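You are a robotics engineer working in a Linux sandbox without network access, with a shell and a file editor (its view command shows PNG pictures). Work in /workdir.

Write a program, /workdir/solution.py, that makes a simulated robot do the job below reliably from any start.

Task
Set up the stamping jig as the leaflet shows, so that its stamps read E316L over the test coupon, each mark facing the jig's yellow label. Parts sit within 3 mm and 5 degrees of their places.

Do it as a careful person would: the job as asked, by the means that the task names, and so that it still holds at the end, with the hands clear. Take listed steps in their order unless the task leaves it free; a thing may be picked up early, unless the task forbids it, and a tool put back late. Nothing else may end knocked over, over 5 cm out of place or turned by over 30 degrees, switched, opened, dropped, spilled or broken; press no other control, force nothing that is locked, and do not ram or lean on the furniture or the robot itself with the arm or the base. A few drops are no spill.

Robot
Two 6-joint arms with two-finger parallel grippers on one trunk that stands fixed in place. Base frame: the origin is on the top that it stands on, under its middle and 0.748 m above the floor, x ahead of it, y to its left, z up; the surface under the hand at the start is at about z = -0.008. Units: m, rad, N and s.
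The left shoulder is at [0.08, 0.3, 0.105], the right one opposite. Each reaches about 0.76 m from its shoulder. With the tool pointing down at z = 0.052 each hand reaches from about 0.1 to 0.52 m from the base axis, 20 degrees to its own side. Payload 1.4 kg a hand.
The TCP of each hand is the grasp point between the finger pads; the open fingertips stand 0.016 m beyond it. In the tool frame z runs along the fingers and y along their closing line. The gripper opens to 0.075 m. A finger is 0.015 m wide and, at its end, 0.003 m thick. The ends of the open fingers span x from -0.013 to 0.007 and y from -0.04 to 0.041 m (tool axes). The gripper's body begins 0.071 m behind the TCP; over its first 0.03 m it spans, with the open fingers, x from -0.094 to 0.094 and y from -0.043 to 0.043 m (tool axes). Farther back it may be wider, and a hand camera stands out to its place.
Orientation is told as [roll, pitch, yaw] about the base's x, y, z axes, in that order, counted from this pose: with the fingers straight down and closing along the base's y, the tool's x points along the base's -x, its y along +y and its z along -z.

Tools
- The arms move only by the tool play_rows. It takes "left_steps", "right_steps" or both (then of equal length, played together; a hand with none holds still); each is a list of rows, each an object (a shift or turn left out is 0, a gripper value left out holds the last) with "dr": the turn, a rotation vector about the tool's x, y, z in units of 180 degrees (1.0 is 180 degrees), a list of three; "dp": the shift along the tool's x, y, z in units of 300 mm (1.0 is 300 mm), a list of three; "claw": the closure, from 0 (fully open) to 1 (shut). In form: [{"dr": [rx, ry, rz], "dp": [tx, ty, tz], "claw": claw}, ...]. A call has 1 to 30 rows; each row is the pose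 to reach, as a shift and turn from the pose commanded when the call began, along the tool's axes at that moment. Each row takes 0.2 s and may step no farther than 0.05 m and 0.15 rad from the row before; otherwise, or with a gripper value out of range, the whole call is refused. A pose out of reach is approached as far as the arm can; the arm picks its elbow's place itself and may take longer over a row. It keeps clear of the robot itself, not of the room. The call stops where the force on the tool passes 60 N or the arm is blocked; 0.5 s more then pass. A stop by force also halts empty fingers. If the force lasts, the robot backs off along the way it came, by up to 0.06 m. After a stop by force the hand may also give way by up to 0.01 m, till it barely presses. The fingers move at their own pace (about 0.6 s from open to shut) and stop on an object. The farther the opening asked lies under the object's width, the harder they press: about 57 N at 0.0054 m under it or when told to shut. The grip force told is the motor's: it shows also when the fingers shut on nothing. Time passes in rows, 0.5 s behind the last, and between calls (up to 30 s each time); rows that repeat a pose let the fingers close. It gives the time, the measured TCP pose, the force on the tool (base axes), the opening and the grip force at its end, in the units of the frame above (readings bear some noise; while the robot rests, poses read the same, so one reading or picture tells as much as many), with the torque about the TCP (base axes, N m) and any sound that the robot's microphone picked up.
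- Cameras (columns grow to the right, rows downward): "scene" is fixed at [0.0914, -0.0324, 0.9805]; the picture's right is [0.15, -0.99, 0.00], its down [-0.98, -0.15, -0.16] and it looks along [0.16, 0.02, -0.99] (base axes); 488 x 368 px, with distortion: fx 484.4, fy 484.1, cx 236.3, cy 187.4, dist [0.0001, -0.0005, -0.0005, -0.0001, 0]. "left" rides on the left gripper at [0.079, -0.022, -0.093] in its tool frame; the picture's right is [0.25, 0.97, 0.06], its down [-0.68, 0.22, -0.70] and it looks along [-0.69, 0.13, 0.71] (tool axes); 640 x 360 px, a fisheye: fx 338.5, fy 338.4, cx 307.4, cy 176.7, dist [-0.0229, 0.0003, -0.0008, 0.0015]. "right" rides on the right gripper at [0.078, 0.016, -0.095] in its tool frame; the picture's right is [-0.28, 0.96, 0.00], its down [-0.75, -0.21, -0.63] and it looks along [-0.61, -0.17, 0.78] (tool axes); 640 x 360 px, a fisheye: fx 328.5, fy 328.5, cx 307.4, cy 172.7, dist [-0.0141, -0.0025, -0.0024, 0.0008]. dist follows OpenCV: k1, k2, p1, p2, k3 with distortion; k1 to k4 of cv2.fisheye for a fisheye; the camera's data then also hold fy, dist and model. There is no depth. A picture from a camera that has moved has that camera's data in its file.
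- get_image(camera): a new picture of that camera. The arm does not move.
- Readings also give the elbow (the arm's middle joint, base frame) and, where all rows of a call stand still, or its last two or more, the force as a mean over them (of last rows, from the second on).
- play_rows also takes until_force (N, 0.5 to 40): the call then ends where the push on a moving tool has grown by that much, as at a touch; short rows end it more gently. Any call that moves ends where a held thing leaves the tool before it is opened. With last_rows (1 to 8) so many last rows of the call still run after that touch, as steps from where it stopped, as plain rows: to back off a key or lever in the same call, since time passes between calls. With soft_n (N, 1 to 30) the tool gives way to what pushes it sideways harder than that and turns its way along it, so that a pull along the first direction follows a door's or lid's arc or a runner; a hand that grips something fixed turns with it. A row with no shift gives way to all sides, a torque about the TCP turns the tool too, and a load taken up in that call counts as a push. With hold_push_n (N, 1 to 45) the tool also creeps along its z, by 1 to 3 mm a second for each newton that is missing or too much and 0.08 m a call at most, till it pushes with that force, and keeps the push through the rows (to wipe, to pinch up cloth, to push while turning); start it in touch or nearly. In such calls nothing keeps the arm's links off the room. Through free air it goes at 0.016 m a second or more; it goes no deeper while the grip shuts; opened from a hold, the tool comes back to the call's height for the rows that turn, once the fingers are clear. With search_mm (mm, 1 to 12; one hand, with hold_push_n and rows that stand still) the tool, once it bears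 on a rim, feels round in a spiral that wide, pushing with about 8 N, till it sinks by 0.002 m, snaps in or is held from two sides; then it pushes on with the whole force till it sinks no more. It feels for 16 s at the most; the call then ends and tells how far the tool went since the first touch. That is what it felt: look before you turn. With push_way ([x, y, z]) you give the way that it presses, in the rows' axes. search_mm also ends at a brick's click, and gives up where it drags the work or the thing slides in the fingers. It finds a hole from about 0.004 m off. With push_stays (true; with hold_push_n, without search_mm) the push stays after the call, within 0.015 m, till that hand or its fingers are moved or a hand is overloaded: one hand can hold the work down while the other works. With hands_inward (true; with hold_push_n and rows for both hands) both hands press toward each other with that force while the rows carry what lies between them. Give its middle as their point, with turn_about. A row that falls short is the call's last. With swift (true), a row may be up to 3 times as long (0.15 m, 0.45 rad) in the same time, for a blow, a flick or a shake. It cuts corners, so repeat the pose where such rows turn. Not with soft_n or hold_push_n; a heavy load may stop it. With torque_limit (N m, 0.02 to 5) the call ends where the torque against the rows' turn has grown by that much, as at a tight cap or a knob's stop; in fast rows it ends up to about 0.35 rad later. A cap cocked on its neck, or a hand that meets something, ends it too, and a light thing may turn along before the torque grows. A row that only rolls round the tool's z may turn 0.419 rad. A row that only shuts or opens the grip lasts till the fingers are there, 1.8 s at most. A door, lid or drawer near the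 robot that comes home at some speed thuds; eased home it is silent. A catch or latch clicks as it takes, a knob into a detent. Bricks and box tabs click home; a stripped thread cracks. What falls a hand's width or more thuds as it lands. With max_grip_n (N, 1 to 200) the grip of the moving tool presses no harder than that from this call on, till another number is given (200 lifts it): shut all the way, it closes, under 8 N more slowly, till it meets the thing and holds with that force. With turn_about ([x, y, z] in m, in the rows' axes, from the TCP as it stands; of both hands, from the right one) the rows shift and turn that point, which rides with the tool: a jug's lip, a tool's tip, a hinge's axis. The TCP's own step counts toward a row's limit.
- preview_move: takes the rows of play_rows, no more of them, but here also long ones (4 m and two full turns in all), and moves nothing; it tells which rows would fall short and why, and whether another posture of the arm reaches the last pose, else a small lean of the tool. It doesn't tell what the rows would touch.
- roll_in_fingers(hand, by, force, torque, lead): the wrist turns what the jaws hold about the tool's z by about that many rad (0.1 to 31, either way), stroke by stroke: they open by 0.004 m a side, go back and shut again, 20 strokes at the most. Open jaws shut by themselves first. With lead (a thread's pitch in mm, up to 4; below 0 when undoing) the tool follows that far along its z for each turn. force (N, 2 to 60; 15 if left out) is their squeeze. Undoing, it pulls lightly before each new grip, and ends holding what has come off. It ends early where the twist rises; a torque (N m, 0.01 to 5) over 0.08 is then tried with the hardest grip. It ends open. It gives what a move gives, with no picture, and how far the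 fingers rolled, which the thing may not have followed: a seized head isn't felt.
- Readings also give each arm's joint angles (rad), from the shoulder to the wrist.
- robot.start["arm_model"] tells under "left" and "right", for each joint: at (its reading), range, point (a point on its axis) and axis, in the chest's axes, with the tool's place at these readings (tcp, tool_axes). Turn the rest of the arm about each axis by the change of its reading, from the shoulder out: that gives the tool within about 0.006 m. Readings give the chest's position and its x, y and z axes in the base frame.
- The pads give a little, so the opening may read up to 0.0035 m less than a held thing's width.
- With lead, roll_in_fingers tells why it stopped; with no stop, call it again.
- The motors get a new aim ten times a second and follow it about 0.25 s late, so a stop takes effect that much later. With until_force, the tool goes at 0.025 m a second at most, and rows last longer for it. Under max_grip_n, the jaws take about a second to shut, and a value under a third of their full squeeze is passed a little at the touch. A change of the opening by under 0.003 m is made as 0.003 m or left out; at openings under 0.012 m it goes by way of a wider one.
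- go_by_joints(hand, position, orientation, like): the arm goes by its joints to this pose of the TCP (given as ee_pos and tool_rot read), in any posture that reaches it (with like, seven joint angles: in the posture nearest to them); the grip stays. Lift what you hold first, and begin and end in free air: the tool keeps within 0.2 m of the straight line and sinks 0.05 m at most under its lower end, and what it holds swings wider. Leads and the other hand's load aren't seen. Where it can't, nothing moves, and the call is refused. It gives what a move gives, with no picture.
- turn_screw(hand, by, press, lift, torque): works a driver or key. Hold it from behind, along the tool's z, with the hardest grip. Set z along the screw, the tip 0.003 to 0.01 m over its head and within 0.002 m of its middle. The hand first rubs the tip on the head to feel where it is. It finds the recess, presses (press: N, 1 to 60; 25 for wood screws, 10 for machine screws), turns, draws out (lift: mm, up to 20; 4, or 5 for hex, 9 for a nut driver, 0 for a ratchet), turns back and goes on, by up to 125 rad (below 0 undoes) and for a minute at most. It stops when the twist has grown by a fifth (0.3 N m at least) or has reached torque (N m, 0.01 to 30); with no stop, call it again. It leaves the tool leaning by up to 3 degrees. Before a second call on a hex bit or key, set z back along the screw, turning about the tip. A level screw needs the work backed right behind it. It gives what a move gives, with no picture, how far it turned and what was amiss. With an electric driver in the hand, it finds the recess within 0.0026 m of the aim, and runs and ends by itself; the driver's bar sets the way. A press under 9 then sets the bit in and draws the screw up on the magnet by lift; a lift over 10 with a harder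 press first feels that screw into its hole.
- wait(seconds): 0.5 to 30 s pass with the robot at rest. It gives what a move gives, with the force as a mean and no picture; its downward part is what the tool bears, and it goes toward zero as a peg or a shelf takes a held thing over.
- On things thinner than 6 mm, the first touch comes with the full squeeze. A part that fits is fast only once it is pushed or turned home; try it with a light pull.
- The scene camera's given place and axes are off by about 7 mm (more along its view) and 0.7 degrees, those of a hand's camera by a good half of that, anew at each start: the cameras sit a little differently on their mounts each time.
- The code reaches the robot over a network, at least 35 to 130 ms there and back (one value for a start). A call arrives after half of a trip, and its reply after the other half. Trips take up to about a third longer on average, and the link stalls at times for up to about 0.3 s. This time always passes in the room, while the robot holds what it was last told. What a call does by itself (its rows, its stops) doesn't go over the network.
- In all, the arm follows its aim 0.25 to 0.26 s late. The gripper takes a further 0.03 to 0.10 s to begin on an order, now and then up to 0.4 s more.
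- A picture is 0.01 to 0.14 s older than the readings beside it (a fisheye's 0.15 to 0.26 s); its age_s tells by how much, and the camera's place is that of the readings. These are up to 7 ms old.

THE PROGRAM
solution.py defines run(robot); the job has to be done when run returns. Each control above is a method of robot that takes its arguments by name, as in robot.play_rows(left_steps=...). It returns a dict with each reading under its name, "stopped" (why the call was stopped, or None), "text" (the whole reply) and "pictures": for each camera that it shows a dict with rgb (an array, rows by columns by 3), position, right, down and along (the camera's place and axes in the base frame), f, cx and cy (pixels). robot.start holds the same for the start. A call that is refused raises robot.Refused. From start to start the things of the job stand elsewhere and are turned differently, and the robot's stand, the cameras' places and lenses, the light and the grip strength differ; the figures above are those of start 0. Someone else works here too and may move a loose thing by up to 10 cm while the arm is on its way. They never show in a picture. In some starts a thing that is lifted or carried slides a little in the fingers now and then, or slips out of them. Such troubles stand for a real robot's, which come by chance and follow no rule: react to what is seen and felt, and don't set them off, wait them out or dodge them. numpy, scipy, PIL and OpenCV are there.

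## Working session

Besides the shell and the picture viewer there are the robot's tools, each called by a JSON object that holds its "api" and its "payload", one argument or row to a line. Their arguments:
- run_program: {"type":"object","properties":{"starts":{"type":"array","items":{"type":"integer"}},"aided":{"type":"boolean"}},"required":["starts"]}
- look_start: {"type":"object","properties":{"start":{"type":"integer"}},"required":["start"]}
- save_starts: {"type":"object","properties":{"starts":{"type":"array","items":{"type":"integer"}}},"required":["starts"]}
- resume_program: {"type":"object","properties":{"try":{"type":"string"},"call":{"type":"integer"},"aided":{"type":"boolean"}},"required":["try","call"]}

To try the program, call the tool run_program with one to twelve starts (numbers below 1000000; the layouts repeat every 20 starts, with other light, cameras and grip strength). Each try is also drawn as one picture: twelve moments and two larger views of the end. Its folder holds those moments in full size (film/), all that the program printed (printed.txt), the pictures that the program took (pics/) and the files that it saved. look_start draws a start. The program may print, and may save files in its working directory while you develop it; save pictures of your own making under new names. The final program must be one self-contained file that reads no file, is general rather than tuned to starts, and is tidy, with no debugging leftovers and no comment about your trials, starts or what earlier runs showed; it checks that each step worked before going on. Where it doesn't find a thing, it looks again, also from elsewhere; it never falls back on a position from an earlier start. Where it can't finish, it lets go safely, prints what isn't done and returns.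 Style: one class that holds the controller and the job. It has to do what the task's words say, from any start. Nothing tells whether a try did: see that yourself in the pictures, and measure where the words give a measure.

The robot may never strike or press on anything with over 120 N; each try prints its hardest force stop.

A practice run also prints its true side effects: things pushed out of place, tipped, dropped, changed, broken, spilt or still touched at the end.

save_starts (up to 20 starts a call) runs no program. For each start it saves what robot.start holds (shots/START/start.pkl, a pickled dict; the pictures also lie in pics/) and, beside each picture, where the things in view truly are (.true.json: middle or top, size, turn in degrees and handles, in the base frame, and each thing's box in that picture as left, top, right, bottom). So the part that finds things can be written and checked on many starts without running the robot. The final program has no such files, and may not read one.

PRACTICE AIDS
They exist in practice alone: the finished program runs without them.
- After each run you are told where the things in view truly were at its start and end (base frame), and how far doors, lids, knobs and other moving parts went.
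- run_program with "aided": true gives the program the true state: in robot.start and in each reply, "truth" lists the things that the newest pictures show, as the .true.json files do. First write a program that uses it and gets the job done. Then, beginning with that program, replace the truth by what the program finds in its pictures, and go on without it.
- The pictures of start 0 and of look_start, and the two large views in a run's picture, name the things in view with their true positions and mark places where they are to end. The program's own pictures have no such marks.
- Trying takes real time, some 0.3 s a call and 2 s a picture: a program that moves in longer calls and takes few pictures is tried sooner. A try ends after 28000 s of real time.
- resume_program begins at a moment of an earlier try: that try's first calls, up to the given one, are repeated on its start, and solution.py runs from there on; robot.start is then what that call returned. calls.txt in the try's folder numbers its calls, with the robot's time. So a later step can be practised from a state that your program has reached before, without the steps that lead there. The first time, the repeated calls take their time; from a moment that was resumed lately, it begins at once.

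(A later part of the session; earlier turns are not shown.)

```bash
cd /workdir && cat src/c_fit.py src/d_find.py
```

```text
# ---------------------------------------------------------------- fitting shapes to pictures

CHANCE = 0.22   # the score that a shape gets from clutter alone


def make_view(picture, camera):
    """A picture with its camera's pose, its brightness and two colour differences."""
    rgb = cv2.GaussianBlur(picture["rgb"].astype(np.float32), (0, 0), 0.7)
    mix = np.array([[1 / 3, 1 / 3, 1 / 3], [1, -1, 0], [0.5, 0.5, -1]], np.float32)
    return Record(picture=picture, camera=camera, rgb=rgb, tones=rgb @ mix.T, slopes=None,
                  hand=None, screens=np.zeros((0, 6, 4)))


def sample(image, pixels, how=cv2.INTER_LINEAR):
    rows = pixels.reshape(-1, pixels.shape[-2], 2).astype(np.float32)
    values = cv2.remap(image, rows, None, how, borderMode=cv2.BORDER_REPLICATE)
    return values.reshape(pixels.shape[:-1] + image.shape[2:])


def in_picture(view, pixels, rim=3):
    height, width = view.rgb.shape[:2]
    return ((pixels > rim) & (pixels < [width - 1 - rim, height - 1 - rim])).all(-1)


def visible_edges(view, form, seen, screens):
    """Middles, pixels and pixel spans of the edge pieces that the camera can see.

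    seen is the shape's pose in the camera's frame, screens are other solids in that frame.
    """
    eye = inv(seen)[:3, 3]
    across = np.cross(UP, eye - form.pins)
    across *= 3.75 / norm(across)[..., None]
    edges = np.concatenate([form.edges, form.pins + across, form.pins - across])
    middles = edges.mean(1)
    ends = project(view.picture, apply(seen, edges))
    pixels, spans = project(view.picture, apply(seen, middles)), ends[:, 1] - ends[:, 0]
    keep = in_picture(view, pixels) & (norm(spans) > 1.5)
    keep &= ~hidden(middles, eye, np.concatenate([form.solids, screens @ seen]))
    return middles[keep], pixels[keep], spans[keep]


def edges_nearby(view, pixels, spans, reach):
    """Across each piece: the normal, and offsets and strengths of the four clearest edges."""
    normals = spans[:, ::-1] * [-1, 1] / norm(spans)[:, None]
    steps = np.arange(-reach - 1, reach + 1.01, 0.5)
    grid = (pixels[:, None, None] + normals[:, None, None] * steps[:, None]
            + spans[:, None, None] * np.linspace(-0.3, 0.3, 5)[:, None, None])
    tones = sample(view.tones, grid, cv2.INTER_CUBIC).mean(1)
    slope = norm(tones[:, 2:] - tones[:, :-2]) * 140 / (tones[:, 1:-1, 0] + 40)
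    before, here, after = slope[:, :-2], slope[:, 1:-1], slope[:, 2:]
    strengths = np.where((here > before) & (here >= after) & (here > 2), here / (here + 6), 0)
    offsets = steps[2:-2] + 0.25 * (before - after) / np.minimum(before - 2 * here + after, -1e-6)
    best = np.argsort(-strengths, 1)[:, :4]
    return normals, np.take_along_axis(offsets, best, 1), np.take_along_axis(strengths, best, 1)


def spread(place, angle, pivot=(0, 0, 0), axes=None):
    """How firmly a pose is known: the information matrix for these deviations (mm, degrees)."""
    axes = np.eye(3) if axes is None else axes
    change = np.zeros((6, 6))
    change[:3, :3] = change[3:, 3:] = axes.T
    change[:3, 3:] = axes.T @ np.cross(np.eye(3), np.asarray(pivot, float)).T
    change /= np.r_[np.ones(3) * place, np.ones(3) * angle * DEG][:, None]
    return change.T @ change


def fit_edges(view, form, seen, expected, prior, screens, reaches=(10, 6, 4, 3)):
    """Refines a pose in the camera's frame so that the shape's edges lie on the picture's."""
    nudges = np.array([0.01] * 3 + [1e-4] * 3)
    for reach in reaches:
        middles, start, spans = visible_edges(view, form, seen, screens)
        if len(middles) < 10:
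            return None
        normals, offsets, strengths = edges_nearby(view, start, spans, reach)
        moved = np.stack([middles] + [apply(twist(step), middles) for step in np.diag(nudges)])
        for width in np.geomspace(0.6 * reach, max(0.7, reach / 6), 4):
            across = ((project(view.picture, apply(seen, moved)) - start) * normals).sum(-1)
            slopes = (across[1:] - across[0]).T / nudges
            misses = offsets - across[0][:, None]
            weights = strengths / (1 + (misses / width) ** 2) ** 2
            chosen = np.arange(len(middles)), weights.argmax(1)
            weights, misses = weights[chosen], misses[chosen]
            firmness = slopes.T @ (slopes * weights[:, None]) / width ** 2
            pull = slopes.T @ (weights * misses) / width ** 2
            pull -= prior @ untwist(inv(expected) @ seen)
            seen = seen @ twist(np.linalg.solve(firmness + prior, pull))
    away = untwist(inv(expected) @ seen)
    support = weights.sum() - 0.25 * away @ prior @ away
    return Record(seen=seen, pose=view.camera @ seen, firmness=firmness,
                  score=support / (len(weights) + 8), merit=support - CHANCE * len(weights))


def best_of(fits):
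    return max(filter(None, fits), key=lambda fit: fit.merit, default=None)


def slope_maps(view):
    """For eight directions, how clearly an edge of that direction passes near each pixel."""
    if view.slopes is None:
        right, down = cv2.Sobel(view.tones, -1, 1, 0) / 8, cv2.Sobel(view.tones, -1, 0, 1) / 8
        gain = 140 / (view.tones[..., 0] + 40)
        sizes = [norm(down * math.cos(a) - right * math.sin(a)) * gain
                 for a in np.arange(8) * math.pi / 8]
        view.slopes = []
        for i in range(8):
            power = np.maximum(0, sizes[i] - 1.5 * sizes[i - 4]) ** 2
            clear = cv2.dilate(power / (power + 36), np.ones((3, 3)))
            view.slopes.append(cv2.GaussianBlur(clear, (0, 0), 1.5))
    return view.slopes


def likely_shifts(view, form, seen, screens, reach):
    """Scored poses that shift the shape's picture, by up to reach pixels, onto edges."""
    _, pixels, spans = visible_edges(view, form, seen, screens)
    ways = np.round(np.arctan2(spans[:, 1], spans[:, 0]) / math.pi * 8).astype(int) % 8
    votes = np.zeros((2 * reach + 1, 2 * reach + 1), np.float32)
    for way, clear in enumerate(slope_maps(view)):
        clear = np.pad(clear, reach, constant_values=0.2)
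        for x, y in pixels[ways == way].round().astype(int):
            votes += clear[y:y + 2 * reach + 1, x:x + 2 * reach + 1]
    rows, columns = np.nonzero(votes == cv2.dilate(votes, np.ones((7, 7))))
    middle = apply(seen, form.edges.mean((0, 1)))
    turned = project(view.picture, middle + 1e-4 * np.cross(np.eye(3), middle))
    to_turn = np.linalg.pinv((turned - project(view.picture, middle)).T / 1e-4)
    return [(votes[rows[i], columns[i]] / (len(pixels) + 8),
             frame(axes=turn(to_turn @ [columns[i] - reach, rows[i] - reach])) @ seen)
            for i in np.argsort(-votes[rows, columns])[:3]]


def match(view, form, pose, prior, screens, reach=12, variants=(np.zeros(6),), tries=3):
    """The best fit of a shape near a pose in the room, or None if too little is in view."""
    expected = inv(view.camera) @ pose
    starts = [start for step in variants
              for start in likely_shifts(view, form, expected @ twist(step), screens, reach)]
    starts = [expected] + [seen for _, seen in sorted(starts, key=lambda s: -s[0])[:tries]]
    return best_of(fit_edges(view, form, seen, expected, prior, screens) for seen in starts)


def fit_mount(picture, opening, mount):
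    """Fits the fingers' outline to find the camera's pose in the tool's frame."""
    dark = np.minimum(picture["rgb"].max(2), 130)
    view = make_view({**picture, "rgb": np.dstack([dark] * 3)}, mount)
    fingers = finger_outline(opening, mount[:3, 3])
    variants = [np.r_[mount[:3, :3] @ step, 0, 0, 0]
                for step in itertools.product((-5, 0, 5), (-5, 0, 5), (-10, -5, 0, 5, 10))]
    prior = spread((3.5, 3.5, 6), 0.3, mount[:3, 3], mount[:3, :3])
    rough = match(view, fingers, np.eye(4), prior, view.screens, 10, variants, tries=8)
    if rough is None:
        return None
    fingers = finger_outline(opening, inv(rough.seen)[:3, 3])
    return fit_edges(make_view(picture, mount), fingers, rough.seen, inv(mount), prior,
                     view.screens, reaches=(4, 3, 2))


# ---------------------------------------------------------------- finding things by colour

CELL = 2.5
BENCH = np.stack(np.meshgrid(np.arange(20, 620, CELL), np.arange(-540, 560, CELL),
                             indexing="ij"), -1)


def from_above(view, height):
    """The picture laid on a level plane: logarithms of its colours, and where it is known."""
    points = apply(inv(view.camera), np.dstack([BENCH, np.full(BENCH.shape[:2], height)]))
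    pixels = project(view.picture, points)
    known = in_picture(view, pixels)
    if view.hand:
        known &= norm(points) < 3.3 * (view.camera[2, 3] - height)
        known[known] = ~hidden(points[known], np.zeros(3), view.screens)
    rgb = cv2.GaussianBlur(view.rgb, (0, 0), 1.0) if view.hand else view.rgb
    return np.log(sample(rgb, pixels) + 10), known.astype(np.float32)


def best_places(known, score, symmetry, height, count=4):
    """The level poses at which score(probe) peaks, best first.

    probe(map, points) gives the map's mean and deviation at these points of the thing,
    for every place of the thing at once, and NaN where too few of them are in view.
    """
    rows, columns = np.nonzero(known)
    if len(rows) == 0:
        return []
    window = np.s_[rows.min():rows.max() + 1, columns.min():columns.max() + 1]
    (height_n, width_n), rim = known[window].shape, 48
    best, yaws = np.zeros((2, height_n, width_n), np.float32)
    padded = {}

    def probe(values, points):
        if id(values) not in padded:
            powers = np.stack([known[window] * values[window] ** n for n in range(3)])
            padded[id(values)] = np.pad(powers, ((0, 0), (rim, rim), (rim, rim)))
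        cells = (np.array(points) @ turn([0, 0, yaw])[:2, :2].T / CELL).round().astype(int) + rim
        n, total, squares = sum(padded[id(values)][:, i:i + height_n, j:j + width_n]
                                for i, j in cells)
        n = np.where(n >= 0.5 * len(points), n, np.nan)
        return total / n, np.sqrt(np.maximum(squares / n - (total / n) ** 2, 0))

    for yaw in np.arange(0, 360 / symmetry, 6) * DEG:
        scores = np.nan_to_num(score(probe))
        yaws[scores > best] = yaw
        best = np.maximum(best, scores)
    rows, columns = np.nonzero((best == cv2.dilate(best, np.ones((15, 15)))) & (best > 0))
    order = np.argsort(-best[rows, columns])[:count]
    return [Record(score=best[i, j], pose=level([*BENCH[window][i, j], height], yaws[i, j]))
            for i, j in zip(rows[order], columns[order])]


def grid(xs, ys):
    return list(itertools.product(xs, ys))


def spot_jig(view, foot, scale):
    """A grey slab on the wooden top, with a yellow label along one side."""
    logs, known = from_above(view, foot + JIG_TOP * scale)
    warm = np.clip(logs[..., 0] - logs[..., 2], -0.3, 0.7)
    yellow = np.clip(logs[..., :2].min(-1) - logs[..., 2], -0.3, 0.6)
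    label = np.array(grid((-26, -13, 0, 13, 26), (-31,))) * scale
    slab = np.array(grid((-64, -48, 48, 64), (-29,)) + grid((-30, -10, 10, 30), (-18,))
                    + grid((-64, -32, 0, 32, 64), (29,))) * scale
    around = np.array(grid((-60, -20, 20, 60), (-62, 62)) + grid((-102, 102), (-20, 20))) * scale

    def score(probe):
        on_label, on_slab = probe(yellow, label), probe(yellow, slab)
        inside, outside = probe(warm, slab), probe(warm, around)
        marked = on_label[0] - on_slab[0] - on_label[1] - 2 * on_slab[1]
        apart = outside[0] - inside[0] - 2 * inside[1]
        return np.maximum(marked, 0) * np.sqrt(np.maximum(apart, 0))

    return best_places(known, score, 1, foot)


def spot_coupon(view, foot, scale):
    """A plain grey strip with warmer colours all round."""
    logs, known = from_above(view, foot + COUPON_SIZE[2] * scale)
    warm = np.clip(logs[..., 0] - logs[..., 2], -0.2, 0.7)
    strip = np.array(grid((-40, -20, 0, 20, 40), (-6, 6))) * scale
    sides = [np.array(grid((-44, -22, 0, 22, 44), (y,))) * scale for y in (-27, 27)]
    ends = np.array(grid((-70, 70), (-8, 0, 8))) * scale

    def score(probe):
        inside = probe(warm, strip)
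        around = [probe(warm, points) for points in sides + [ends]]
        lowest = np.min([mean - 0.5 * deviation for mean, deviation in around], 0)
        return lowest - inside[0] - 2 * inside[1]

    return best_places(known, score, 2, foot)


def spot_bar(view, foot, scale):
    """A row of five dark holes in an orange strip."""
    logs, known = from_above(view, foot + BAR_SIZE[2] * scale)
    bright, warm = logs[..., 0], np.clip(logs[..., 0] - logs[..., 2], 0, 0.8)
    holes = np.array(HOLES) * scale
    webs = np.array(grid((-53, -30, -10, 10, 30, 53), (0,))) * scale
    rims = np.array(grid((-40, -20, 0, 20, 40), (-10.5, 10.5))) * scale

    def score(probe):
        dark, web, rim = (probe(bright, points) for points in (holes, webs, rims))
        deep = np.minimum(web[0] - 0.4 * web[1], rim[0] - 0.4 * rim[1]) - dark[0] - 0.6 * dark[1]
        return np.maximum(deep, 0) * probe(warm, rims)[0] ** 2

    return best_places(known, score, 2, foot)


def spot_block(view, foot, scale):
    """Two rows of four posts whose colours differ from the wood around them."""
    logs, known = from_above(view, foot + 66 * scale)
    hues = logs[..., :2] - logs[..., 1:]
    hues[known == 0] = np.median(hues[known > 0], 0) if known.any() else 0
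    coded = np.clip(hues * 80 + 128, 0, 255).astype(np.uint8)
    wood = (np.dstack([cv2.medianBlur(coded[..., i].copy(), 25) for i in range(2)]) - 128.0) / 80
    odd = (np.tanh(norm(hues - wood) / 0.4) ** 2).astype(np.float32)
    posts = cv2.blur(cv2.dilate(odd * (wood.sum(-1) > 0.12), np.ones((4, 4))), (4, 4), anchor=(1, 1))
    slots = np.array(SLOTS) * scale
    between = np.array(grid((-45, 0, 45), (-35, 0, 35)) + grid((-67, -22, 22, 67), (0,))) * scale

    def score(probe):
        on_posts = probe(posts, slots)
        return on_posts[0] - 0.5 * on_posts[1] - 0.8 * probe(odd, between)[0]

    return best_places(known, score, 2, foot)
```

```bash
cd /workdir && cat src/e_marks.py src/f_arm.py
```

```text
# ---------------------------------------------------------------- reading the stamps

TEXT = "E316L"
# For each mark: the stamp's paint, light (1) or dark (-1) ink, and the pen's way on the top face.
MARKS = {
    "E": ((175, 70, 65), 1, [(3, 4), (-2.7, 4), (-2.7, 0), (2.5, 0), (-2.7, 0), (-2.7, -4),
                             (3.2, -4)]),
    "3": ((70, 110, 175), 1, [(-2.4, 2.7), (-1.2, 4), (1.2, 4), (2.3, 2.3), (1.5, 0.7), (-0.3, 0.1),
                              (1.7, -0.5), (2.5, -2.2), (1.4, -4), (-1.3, -4), (-2.5, -2.6)]),
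    "1": ((185, 165, 50), -1, [(-2.3, 2.5), (0.4, 4.1), (0.4, -4.1), (-2.4, -4.1), (2.7, -4.1)]),
    "6": ((75, 135, 80), 1, [(2.2, 3), (1.1, 4.1), (-1.1, 3.8), (-2.4, 1.3), (-2.4, -2), (-1.1, -4),
                             (1.3, -4), (2.5, -1.8), (1.6, 0.4), (-0.4, 0.6), (-2.3, -0.8)]),
    "L": ((215, 215, 210), -1, [(-2.4, 4), (-2.4, -4), (2.9, -4)]),
    "7": ((220, 130, 65), -1, [(-2.6, 4.1), (2.6, 4.1), (0.4, 0.4), (-0.5, -2), (-0.7, -4)]),
    "8": ((190, 125, 145), -1, [(0, 0.1), (-2.2, 1.5), (-1.8, 3.6), (0, 4.2), (1.8, 3.6), (2.2, 1.5),
                                (0, 0.1), (-2.4, -1.2), (-2, -3.5), (0, -4.2), (2, -3.5),
                                (2.4, -1.2), (0, 0.1)]),
    "0": ((105, 70, 135), 1, [(0, 4.2), (1.7, 3.3), (2.4, 0), (1.7, -3.3), (0, -4.2), (-1.7, -3.3),
                              (-2.4, 0), (-1.7, 3.3), (0, 4.2)]),
}


def draw_mark(ink, stroke):
    """A mark as seen from above, three pixels to the millimetre."""
    canvas = np.zeros((124, 124), np.float32)
    cv2.polylines(canvas, [np.int32(np.array(stroke) * [12, -12] + 62)], False, ink, 19)
    return cv2.resize(cv2.GaussianBlur(canvas, (0, 0), 5), (31, 31), interpolation=cv2.INTER_AREA)


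def tint(rgb):
    logs = np.log(np.asarray(rgb, float) + 10)
    return logs - logs.mean()


def read_mark(view, seen, scale):
    """How well a stamp's top matches each mark (rows) in each quarter turn (columns)."""
    x, y = np.meshgrid(np.arange(-19, 20) / 3, np.arange(19, -20, -1) / 3)
    top = np.dstack([x, y, np.full(x.shape, STAMP_SIZE[2] - 0.3)]) * scale
    face = sample(view.picture["rgb"], project(view.picture, apply(seen, top)), cv2.INTER_CUBIC)
    grey, inner = face.mean(2, dtype=np.float32), face[5:-5, 5:-5].reshape(-1, 3)
    scores = []
    for paint, ink, stroke in MARKS.values():
        painted = inner[np.argsort(ink * inner.mean(1))[:len(inner) // 3]]
        off_colour = norm(tint(np.median(painted, 0)) - tint(paint))
        mark = draw_mark(ink, stroke)
        scores.append([cv2.matchTemplate(grey, np.rot90(mark, quarter).copy(),
                                         cv2.TM_CCOEFF_NORMED).max() - 0.3 * off_colour
                       for quarter in range(4)])
    return np.array(scores)


# ---------------------------------------------------------------- the arms
# Six joints move: base, shoulder, elbow, wrist pitch, wrist yaw and roll.

JOINTS = [0, 1, 3, 4, 5, 6]
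SQUARE_POSTURE = np.array([0, 0, QUARTER, QUARTER, QUARTER, 0])
FRICTION = np.array([4.5, 8.0, 7.0, 5.0, 7.0, 6.0]) / 1000   # how far a joint trails its aim
SCATTER = np.array([2.0, 2.5, 2.0, 1.5, 1.5, 2.0]) / 1000    # by how much it misses a small step
BACKLASH = np.array([0.2, 0.05, 0.03, 0.02, 0.04, 0.1]) * DEG
LINK_LOADS = np.array([30.6, 18.5, 13.7]) / 1000             # N m for each mm that a link leans
GIVE = np.array([0.07, 0.22, 0.4]) * DEG                     # unmeasured bend for each N m


def link_moves(screws, turns):
    """How each link moves when the joints turn by so much; the turns may be stacked."""
    moves = [np.eye(4)]
    for screw, angle in zip(screws, np.moveaxis(turns, -1, 0)[..., None, None]):
        moves.append(moves[-1] @ (np.eye(4) + np.sin(angle) * screw
                                  + (1 - np.cos(angle)) * screw @ screw))
    return np.array(moves[1:])


def make_arm(start, hand):
    """An arm's model, restated for the posture in which its links are square to each other."""
    model = start["arm_model"][hand]
    at, limits, points, axes = (np.array(model[key])[JOINTS]
                                for key in ("at", "range", "point", "axis"))
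    points, axes = points * 1000, axes / norm(axes)[:, None]
    screws = np.zeros((6, 4, 4))
    screws[:, :3, :3] = np.cross(np.eye(3), axes[:, None])
    screws[:, :3, 3] = np.cross(points, axes)
    moves = told_pose(start["chest position"], start["chest axes"]) @ link_moves(
        screws, SQUARE_POSTURE - at)
    limits[2, 0] = max(limits[2, 0], 0.6)   # never stretch the elbow right out
    return Record(hand=hand, limits=limits, screws=moves @ screws @ inv(moves),
                  points=np.array([apply(*pair) for pair in zip(moves, points)]),
                  signs=np.sign(np.einsum("jab,jb->j", moves[:, :3, :3], axes)),
                  home=moves[-1] @ told_pose(model["tcp"], model["tool_axes"]),
                  offsets=np.zeros(6), angles=at, aim=at, lead=np.zeros(6), droop=np.zeros(6),
                  slack=np.zeros(6), aim_known=False, mount=None, opening=75.0, load=None, parked=False)


def read_tool(arm, angles):
    """The tool's pose as the robot reckons it from these angles."""
    return link_moves(arm.screws, np.asarray(angles) - SQUARE_POSTURE)[-1] @ arm.home


def sag(arm, angles):
    pitches = np.cumsum((angles - SQUARE_POSTURE)[..., 1:4], -1)
    spans = np.diff(arm.points[[1, 2, 3, 5]], axis=0)
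    leans = spans[:, 0] * np.cos(pitches) + spans[:, 2] * np.sin(pitches)
    return (leans * LINK_LOADS) @ np.tril(np.ones((3, 3))) * GIVE @ np.eye(6)[1:4]


def true_tool(arm, angles):
    return read_tool(arm, angles + arm.offsets + sag(arm, angles))


def angles_for(arm, tool):
    """The readings at which the tool truly has this pose; past the limits if out of reach."""
    base, shoulder, elbow, wrist, yaw_point, roll_point = arm.points
    crossing = np.r_[roll_point[:2], yaw_point[2]]
    move = tool @ inv(arm.home)
    target = apply(move, crossing) - base
    bearing = math.atan2(target[1], target[0])
    rest = turn([0, 0, -bearing]) @ move[:3, :3]
    pitch, yaw = math.atan2(rest[0, 2], rest[2, 2]), -math.asin(np.clip(rest[1, 2], -1, 1))
    reach = (turn([0, 0, -bearing]) @ target + base - shoulder
             + turn([0, pitch, 0]) @ (wrist - crossing))[::2]
    upper, fore = norm((elbow - shoulder)[::2]), norm((wrist - elbow)[::2])
    bend = math.acos(np.clip((reach @ reach - upper ** 2 - fore ** 2) / (2 * upper * fore), -1, 1))
    lift = math.atan2(*reach) - math.atan2(fore * math.sin(bend), upper + fore * math.cos(bend))
    bend -= math.atan2(*(wrist - elbow)[::2])
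    turns = [bearing, lift, bend, pitch - lift - bend, yaw, math.atan2(rest[1, 0], rest[1, 1])]
    angles = SQUARE_POSTURE + arm.signs * turns - arm.offsets
    return angles - sag(arm, angles - sag(arm, angles))


def leeway(arm, angles):
    """How far the nearest joint is from its limit."""
    return np.minimum(angles - arm.limits[:, 0], arm.limits[:, 1] - angles).min()


def calibrate(arms, sightings, table, scale):
    """Sets the arms' joint offsets from sightings of level things; gives table height and scale.

    Sightings with the same key show one thing at one place.
    """
    keys = list(dict.fromkeys(s.key for s in sightings))
    latest = {s.key: [*s.pose[:2, 3], yaw_of(s.pose)] for s in sightings}
    arm_noise = inv(spread(0.6, 0.2))
    groups = []
    for number, arm in enumerate(arms):
        rows = [(s.angles + sag(arm, s.angles), keys.index(s.key), s.seen,
                 np.linalg.cholesky(inv(inv(s.firmness) + arm_noise)))
                for s in sightings if s.arm is arm]
        if rows:
            groups.append((number, arm, *map(np.array, zip(*rows))))

    def misfits(values):
        offsets, (height, size), places = values[:12].reshape(2, 6), values[12:14], values[14:]
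        poses = np.array([level((x, y, height), yaw) for x, y, yaw in places.reshape(-1, 3)])
        parts = [offsets / (np.array([1.5, 1.5, 2, 2, 2, 4.5]) * DEG), height / 8, (size - 1) / 0.05]
        for number, arm, angles, which, seen, weights in groups:
            cameras = read_tool(arm, angles + offsets[number]) @ arm.mount
            errors = untwist(inv(cameras @ sized(seen, size)) @ poses[which])
            errors = np.einsum("na,nab->nb", errors, weights)
            parts.append(errors / (1 + norm(errors)[:, None] ** 2 / 16) ** 0.25)
        return np.concatenate([np.ravel(part) for part in parts])

    start = np.concatenate([arm.offsets for arm in arms] + [[table, scale]] + list(latest.values()))
    values = least_squares(misfits, start, x_scale="jac", ftol=1e-4, max_nfev=25).x
    for arm, offsets in zip(arms, values[:12].reshape(2, 6)):
        arm.offsets = offsets
    return values[12], values[13]
```

```bash
cd /workdir && sed -n 1,330p src/g_job.py
```

```text
# ---------------------------------------------------------------- the job

DOWN = frame(axes=np.diag([-1.0, 1.0, -1.0]))   # the tool with its fingers straight down
PAD, FINGERTIP = np.array([0.0, 0.0, 8.0]), np.array([0.0, 0.0, 16.0])
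WIDE_OPEN = 75.0
CEILING = 145.0   # above the table; nothing within reach is as high
FOUND = 0.27      # the least score of a fit that is believed


def make_thing(name, form, size, spot=None, socket=None, goal=None):
    """A thing lies loose at a pose, sits in a socket at a seat, or is held by an arm."""
    return Record(name=name, form=form, size=np.array(size), spot=spot, goal=goal, pose=None,
                  socket=socket, seat=socket and socket.seat, arm=None, held=None,
                  moves=0, tries=0, evidence=np.zeros((len(MARKS), 4)), mark=None)


def make_socket(name, holder, place, rim):
    return Record(name=name, holder=holder, seat=level(place), depth=rim - place[2])


class StampingJigJob:
    """Controls both arms and does the job, looking before and after every step."""

    def __init__(self, robot):
        self.robot = robot
        self.arms = [make_arm(robot.start, hand) for hand in HANDS]
        self.table, self.scale, self.sightings = 0.0, 1.0, []
        self.jig = make_thing("jig", JIG, (160, 80, PAD_TOP), spot_jig)
        self.block = make_thing("stamp block", BLOCK, (190, 130, BLOCK_TOP), spot_block)
        self.coupon = make_thing("test coupon", COUPON, COUPON_SIZE, spot_coupon,
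                                 goal=make_socket("pocket", self.jig, (0, 0, JIG_TOP), PAD_TOP))
        self.bar = make_thing("guide bar", BAR, BAR_SIZE, spot_bar,
                              goal=make_socket("pins", self.jig, (0, 0, PAD_TOP), PIN_TOP))
        self.slots = [make_socket(f"slot {n}", self.block, (*place, SLOT_FLOOR), BLOCK_TOP)
                      for n, place in enumerate(SLOTS)]
        self.holes = [make_socket(f"hole {n}", self.bar, (*place, 0), BAR_SIZE[2])
                      for n, place in enumerate(HOLES)]
        self.stamps = [make_thing(f"stamp from {slot.name}", STAMP, STAMP_SIZE, socket=slot)
                       for slot in self.slots]
        self.things = [self.jig, self.block, self.coupon, self.bar] + self.stamps
        self.read(robot.start)

    # ------------------------------------------------------------ where things are

    def tool(self, arm):
        return true_tool(arm, arm.angles - arm.slack)

    def pose(self, thing):
        if thing.arm:
            return self.tool(thing.arm) @ thing.held
        if thing.socket:
            return self.pose(thing.socket.holder) @ sized(thing.seat, self.scale)
        return thing.pose

    def seat_pose(self, socket, quarter=0):
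        seat = socket.seat @ level((0, 0, 0), quarter * QUARTER)
        return self.pose(socket.holder) @ sized(seat, self.scale)

    def root(self, thing):
        return self.root(thing.socket.holder) if thing.socket else thing

    def is_known(self, thing):
        return self.pose(self.root(thing)) is not None

    def family(self, root):
        return [thing for thing in self.things if self.root(thing) is root]

    def others(self, things):
        return [thing for thing in self.things if thing not in things and self.is_known(thing)]

    def shape_of(self, things, origin):
        """The things as one shape, in the frame with this pose."""
        forms = [placed(thing.form, inv(origin) @ self.pose(thing), self.scale) for thing in things]
        return joined(forms + [shape([], [])])

    def top_of(self, thing):
        return apply(self.pose(thing), UP * thing.size * self.scale)

    # ------------------------------------------------------------ moving

    def read(self, reply):
        for arm in self.arms:
            angles = np.array(reply[f"{arm.hand}_joint angles"])[JOINTS]
            arm.slack = np.clip(arm.slack + angles - arm.angles, -BACKLASH, BACKLASH)
            arm.angles, arm.opening = angles, reply[f"{arm.hand}_opening"] * 1000

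    def play(self, arm, aims, **grip):
        """Plays joint aims as rows; False if they were not played to their end."""
        for first in range(0, len(aims), 30):
            part = np.clip(aims[first:first + 30], *(arm.limits + [0.005, -0.005]).T)
            steps = untwist(inv(read_tool(arm, arm.aim)) @ read_tool(arm, part))
            rows = [{"dp": (step[:3] / 300).tolist(), "dr": (step[3:] / math.pi).tolist(), **grip}
                    for step in steps]
            reply = self.robot.play_rows(**{f"{arm.hand}_steps": rows})
            self.read(reply)
            if reply["stopped"] or "as far as the arm can" in reply["text"]:
                arm.aim, arm.aim_known = arm.angles, False
                return False
            arm.aim = part[-1]
        return True

    def renew_aim(self, arm):
        """Rows count from the last command; after a stop, this makes that command known again."""
        tool = read_tool(arm, arm.aim)
        orientation = Rotation.from_matrix((tool @ DOWN)[:3, :3]).as_euler("xyz")
        with contextlib.suppress(self.robot.Refused):
            self.read(self.robot.go_by_joints(
                hand=arm.hand, position=(tool[:3, 3] / 1000).tolist(),
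                orientation=orientation.tolist(), like=np.insert(arm.aim, 2, 0).tolist()))
            arm.aim_known = True

    def follow(self, arm, path, pace=0.09):
        """Goes through joint readings, aiming ahead of them by friction and droop."""
        aims, last = [], arm.angles
        for goal in path:
            count = math.ceil(max(abs(goal - last) @ [1, 1, 1, 1, 1, 0.7] / pace, 1))
            for angles in np.linspace(last, goal, count + 1)[1:]:
                arm.lead = np.clip(arm.lead + 2 * (angles - last), -FRICTION, FRICTION)
                aims.append(angles + arm.lead + arm.droop)
                last = angles
        return self.play(arm, aims + aims[-1:])

    def arrive(self, arm, path, pace=0.09):
        """Follows a path through free air, and learns the droop from where the arm stops."""
        arrived = self.follow(arm, path, pace)
        if arrived:
            arm.droop = np.clip(arm.droop + 0.4 * (path[-1] - arm.angles), -0.03, 0.03)
        return arrived

    def line(self, arm, start, end):
        """Joint readings along a straight way of the tool."""
        step = untwist(inv(start) @ end)
        shares = np.linspace(0, 1, math.ceil(norm(step[:3]) / 6 + 1.01))[1:]
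        return [angles_for(arm, start @ twist(step * share)) for share in shares]

    def glide(self, arm, tool):
        return self.arrive(arm, self.line(arm, self.tool(arm), tool), pace=0.04)

    def grip(self, arm, opening):
        self.play(arm, [arm.aim] * 2, claw=1 - min(opening / WIDE_OPEN, 1))

    def lowest(self, arm, tool):
        points = [FINGERTIP]
        if arm.load:
            points.extend(apply(arm.load.held, arm.load.form.edges[:, 0] * self.scale))
        return apply(tool, points)[:, 2].min()

    def climb(self, arm, angles, height):
        """The way up by this height: straight, or from the shoulder where the wrist can't."""
        path, count = [angles], math.ceil(height / 12)
        for _ in range(count):
            tool = true_tool(arm, path[-1])
            higher = angles_for(arm, lifted(tool, height / count))
            if leeway(arm, higher) < 0.04:
                reach = max(norm((tool[:3, 3] - arm.points[0])[:2]) - 20, 100)
                higher = path[-1] - np.eye(6)[1] * height / count / reach
            path.append(higher)
        return path

    def way_up(self, arm, angles):
        missing = self.table + CEILING - self.lowest(arm, true_tool(arm, angles))
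        return self.climb(arm, angles, missing)

    def travel(self, arm, tool):
        """Up, across above everything, and down to a pose."""
        if not arm.aim_known:
            self.follow(arm, self.way_up(arm, arm.angles))
            self.renew_aim(arm)
        up, down = self.way_up(arm, arm.angles), self.way_up(arm, angles_for(arm, tool))
        across = [self.way_up(arm, angles)[-1] for angles in np.linspace(up[-1], down[-1], 7)[1:-1]]
        arm.parked = False
        return self.arrive(arm, up + across + down[-1:] * 2 + down[::-1])

    def park(self, arm):
        if not arm.parked:
            side = np.sign(arm.points[0, 1])
            place = np.r_[arm.points[0, :2] + [160, 105 * side], self.table + CEILING + 20]
            arm.parked = self.travel(arm, level(place, 0.55 * side) @ DOWN @ twist(-0.2 * np.eye(6)[4]))

    def freedom(self, arm, tool):
        """The joints' leeway at a pose; none if the camera nears the mast or the upper arm."""
        angles, camera = angles_for(arm, tool), (tool @ arm.mount)[:3, 3]
        upper_arm = apply(link_moves(arm.screws, angles - SQUARE_POSTURE)[1],
                          np.linspace(arm.points[1], arm.points[2], 9))
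        clear = norm(camera[:2]) > 85 and norm(upper_arm - camera).min() > 80
        return leeway(arm, angles) if clear else -1.0

    def settle(self, arm, goal, carried, tolerance):
        """Nudges as few joints as will do till a frame that the tool carries is at the goal.

        The joints stick and then jump, so each one that moves adds an error of its own.
        """
        def error(change):
            tool = true_tool(arm, arm.angles - arm.slack + change)
            return untwist(inv(goal) @ tool @ carried) / (tolerance * np.repeat([1, DEG], 3))

        urge = np.zeros(6)
        for _ in range(20):
            miss = error(0)
            if abs(miss).max() < 1:
                return True
            slopes = (error(np.eye(6) * 1e-4) - miss).T / 1e-4
            options = []
            for used in itertools.product((0, 1), repeat=6):
                moves = np.linalg.lstsq(slopes * used, -miss, rcond=None)[0] * used
                scatter = slopes * np.maximum(SCATTER, 0.003 - abs(moves)) * used
                options.append((norm(miss + slopes @ moves) ** 2 + (scatter ** 2).sum(), moves))
            moves = min(options[1:], key=lambda option: option[0])[1]
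            ways, before = np.sign(moves), arm.angles
            arm.lead = ways * FRICTION
            urge = np.where(urge * ways > 0, urge, 0)
            taken_up = ways * BACKLASH - abs(ways) * arm.slack
            if not self.play(arm, [before + moves + taken_up + arm.lead + arm.droop + urge] * 2):
                return False
            urge = np.where(abs(arm.angles - before) < 0.0011, urge + 0.002 * ways, 0)
            arm.droop += 0.15 * np.clip(before + moves + taken_up - arm.angles, -0.004, 0.004)
        return False

    # ------------------------------------------------------------ seeing

    def measure_mount(self, arm, picture):
        told = inv(read_tool(arm, arm.angles)) @ told_camera(picture)
        fit = fit_mount(picture, arm.opening, told)
        arm.mount = inv(fit.seen) if fit else told
        return fit and fit.score > 0.4

    def take_picture(self, camera):
        return self.robot.get_image(camera=camera)["pictures"][camera]

    def take_view(self, arm):
        view = make_view(self.take_picture(arm.hand), self.tool(arm) @ arm.mount)
        view.hand, view.screens = arm.hand, gripper_solids(arm.opening, 1.5) @ arm.mount
        return view

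    def look_pose(self, arm, point, yaw):
        """A pose above everything from which the point shows under the fingertips."""
        ray = FINGERTIP + [12, 0, 0] - arm.mount[:3, 3]
        outward = np.cross(point - arm.points[0], UP)
        options = itertools.product(range(-180, 180, 15), range(0, 45, 4))
        for swing, lean in sorted(options, key=lambda option: abs(option[0]) + 2 * option[1]):
            axes = turn(outward / norm(outward) * lean * DEG) @ turn(UP * (yaw + swing * DEG))
            tool = frame(point, axes) @ DOWN @ frame(-arm.mount[:3, 3])
            missing = self.table + CEILING - self.lowest(arm, tool)
            tool = tool @ frame(ray * missing / (tool[2, :3] @ ray))
            if self.freedom(arm, tool) > 0.05:
                return tool
        return None

    def look_at(self, arm, point, yaw):
        """Moves so that the camera sees the point, and gives the view; None if it can't."""
        tool = self.look_pose(arm, point, yaw)
        for other in self.arms:
            if other is not arm:
                self.park(other)
        return self.take_view(arm) if tool is not None and self.travel(arm, tool) else None

    def nearest_arm(self, point):
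        return min(self.arms, key=lambda arm: (not arm.load, norm(point - arm.points[0])))

    def bearing(self, arm, point):
        return math.atan2(point[1] - arm.points[0, 1], point[0] - arm.points[0, 0])

    def fit(self, view, things, pose, prior, **search):
        """Fits the things as one shape, with the first of them near this pose."""
        form = joined([placed(thing.form, self.pose_in(things[0], thing), self.scale)
                       for thing in things])
        screens = np.concatenate([view.screens, self.shape_of(self.others(things), view.camera).solids])
        fit = match(view, form, pose, prior, screens, **search)
        return fit if fit and fit.score > FOUND else None

    def pose_in(self, holder, thing):
        if thing is holder:
            return np.eye(4)
        return self.pose_in(holder, thing.socket.holder) @ sized(thing.seat, self.scale)

    def guesses(self, view, thing):
        """Poses of a loose thing that its colours suggest."""
        foot = self.table + (12 if thing.goal else 0)
        poses = [guess.pose for guess in thing.spot(view, foot, self.scale)]
        if thing is self.jig or thing.pose is None:
            return poses
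        return [pose if pose[:, 0] @ thing.pose[:, 0] > 0 else pose @ HALF_TURN for pose in poses]

    def recognise(self, view, thing):
        """The best fit of a loose thing anywhere in the view."""
        def widely(pose):
            eye = apply(inv(pose), view.camera[:3, 3])
            variants = [np.r_[eye * nearer, 0, pitch * DEG, yaw * DEG]
                        for nearer in (-0.1, -0.05, 0, 0.05, 0.1) for yaw in (-8, -4, 0, 4, 8)
                        for pitch in ((-7, 0, 7) if thing.goal else (0,))]
            prior = spread(18, (3, 6 if thing.goal else 3, 8))
            return self.fit(view, self.family(thing), pose, prior, reach=36, variants=variants)

        last = [] if thing.pose is None else [thing.pose]
        best = best_of(widely(pose) for pose in last + self.guesses(view, thing))
        if best:
            best = best_of([best] + [self.fit(view, self.family(thing), best.pose @ sized(twin, self.scale), spread(4, 2))
                                     for twin in thing.form.twins])
        return best

    def see_loose(self, view, thing):
        variants = [np.r_[0, 0, z, 0, 0, yaw * DEG] for z in (-4, 0, 4) for yaw in (-2, 0, 2)]
        fit = self.fit(view, self.family(thing), levelled(thing.pose),
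                       spread((5, 5, 3), (0.5, 0.5, 2)), reach=20, variants=variants)
        if thing.goal or not fit or fit.score < FOUND + 0.05:
            elsewhere = self.recognise(view, thing)
            if elsewhere and (not fit or elsewhere.score > fit.score + 0.05):
                fit = elsewhere
        if fit:
            thing.pose = fit.pose
        return bool(fit)

    def see_seated(self, view, part):
        prior = spread((1.0, 1.0, 0.7), (1, 1, 4) if part.form is STAMP else 0.4)
        fit = self.fit(view, [part], self.pose(part), prior, reach=8)
        if fit:
            part.seat = sized(inv(self.pose(part.socket.holder)) @ fit.pose, 1 / self.scale)
        return bool(fit)

    def see(self, view, thing):
        """Measures a thing, and first what it sits in, near where it is expected."""
        if thing.socket:
            return self.see(view, thing.socket.holder) and self.see_seated(view, thing)
        return view is not None and self.see_loose(view, thing)

    def see_load(self, view, arm):
        """Measures how the held part lies in the fingers; it may have slid or swung."""
        part, tool = arm.load, inv(arm.load.held)
        pad, axes = apply(tool, PAD), tool[:3, :3]
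        slides = [untwist(tool @ frame((x, 0, z)) @ about(PAD, (0, swing * DEG, 0)) @ part.held)
```

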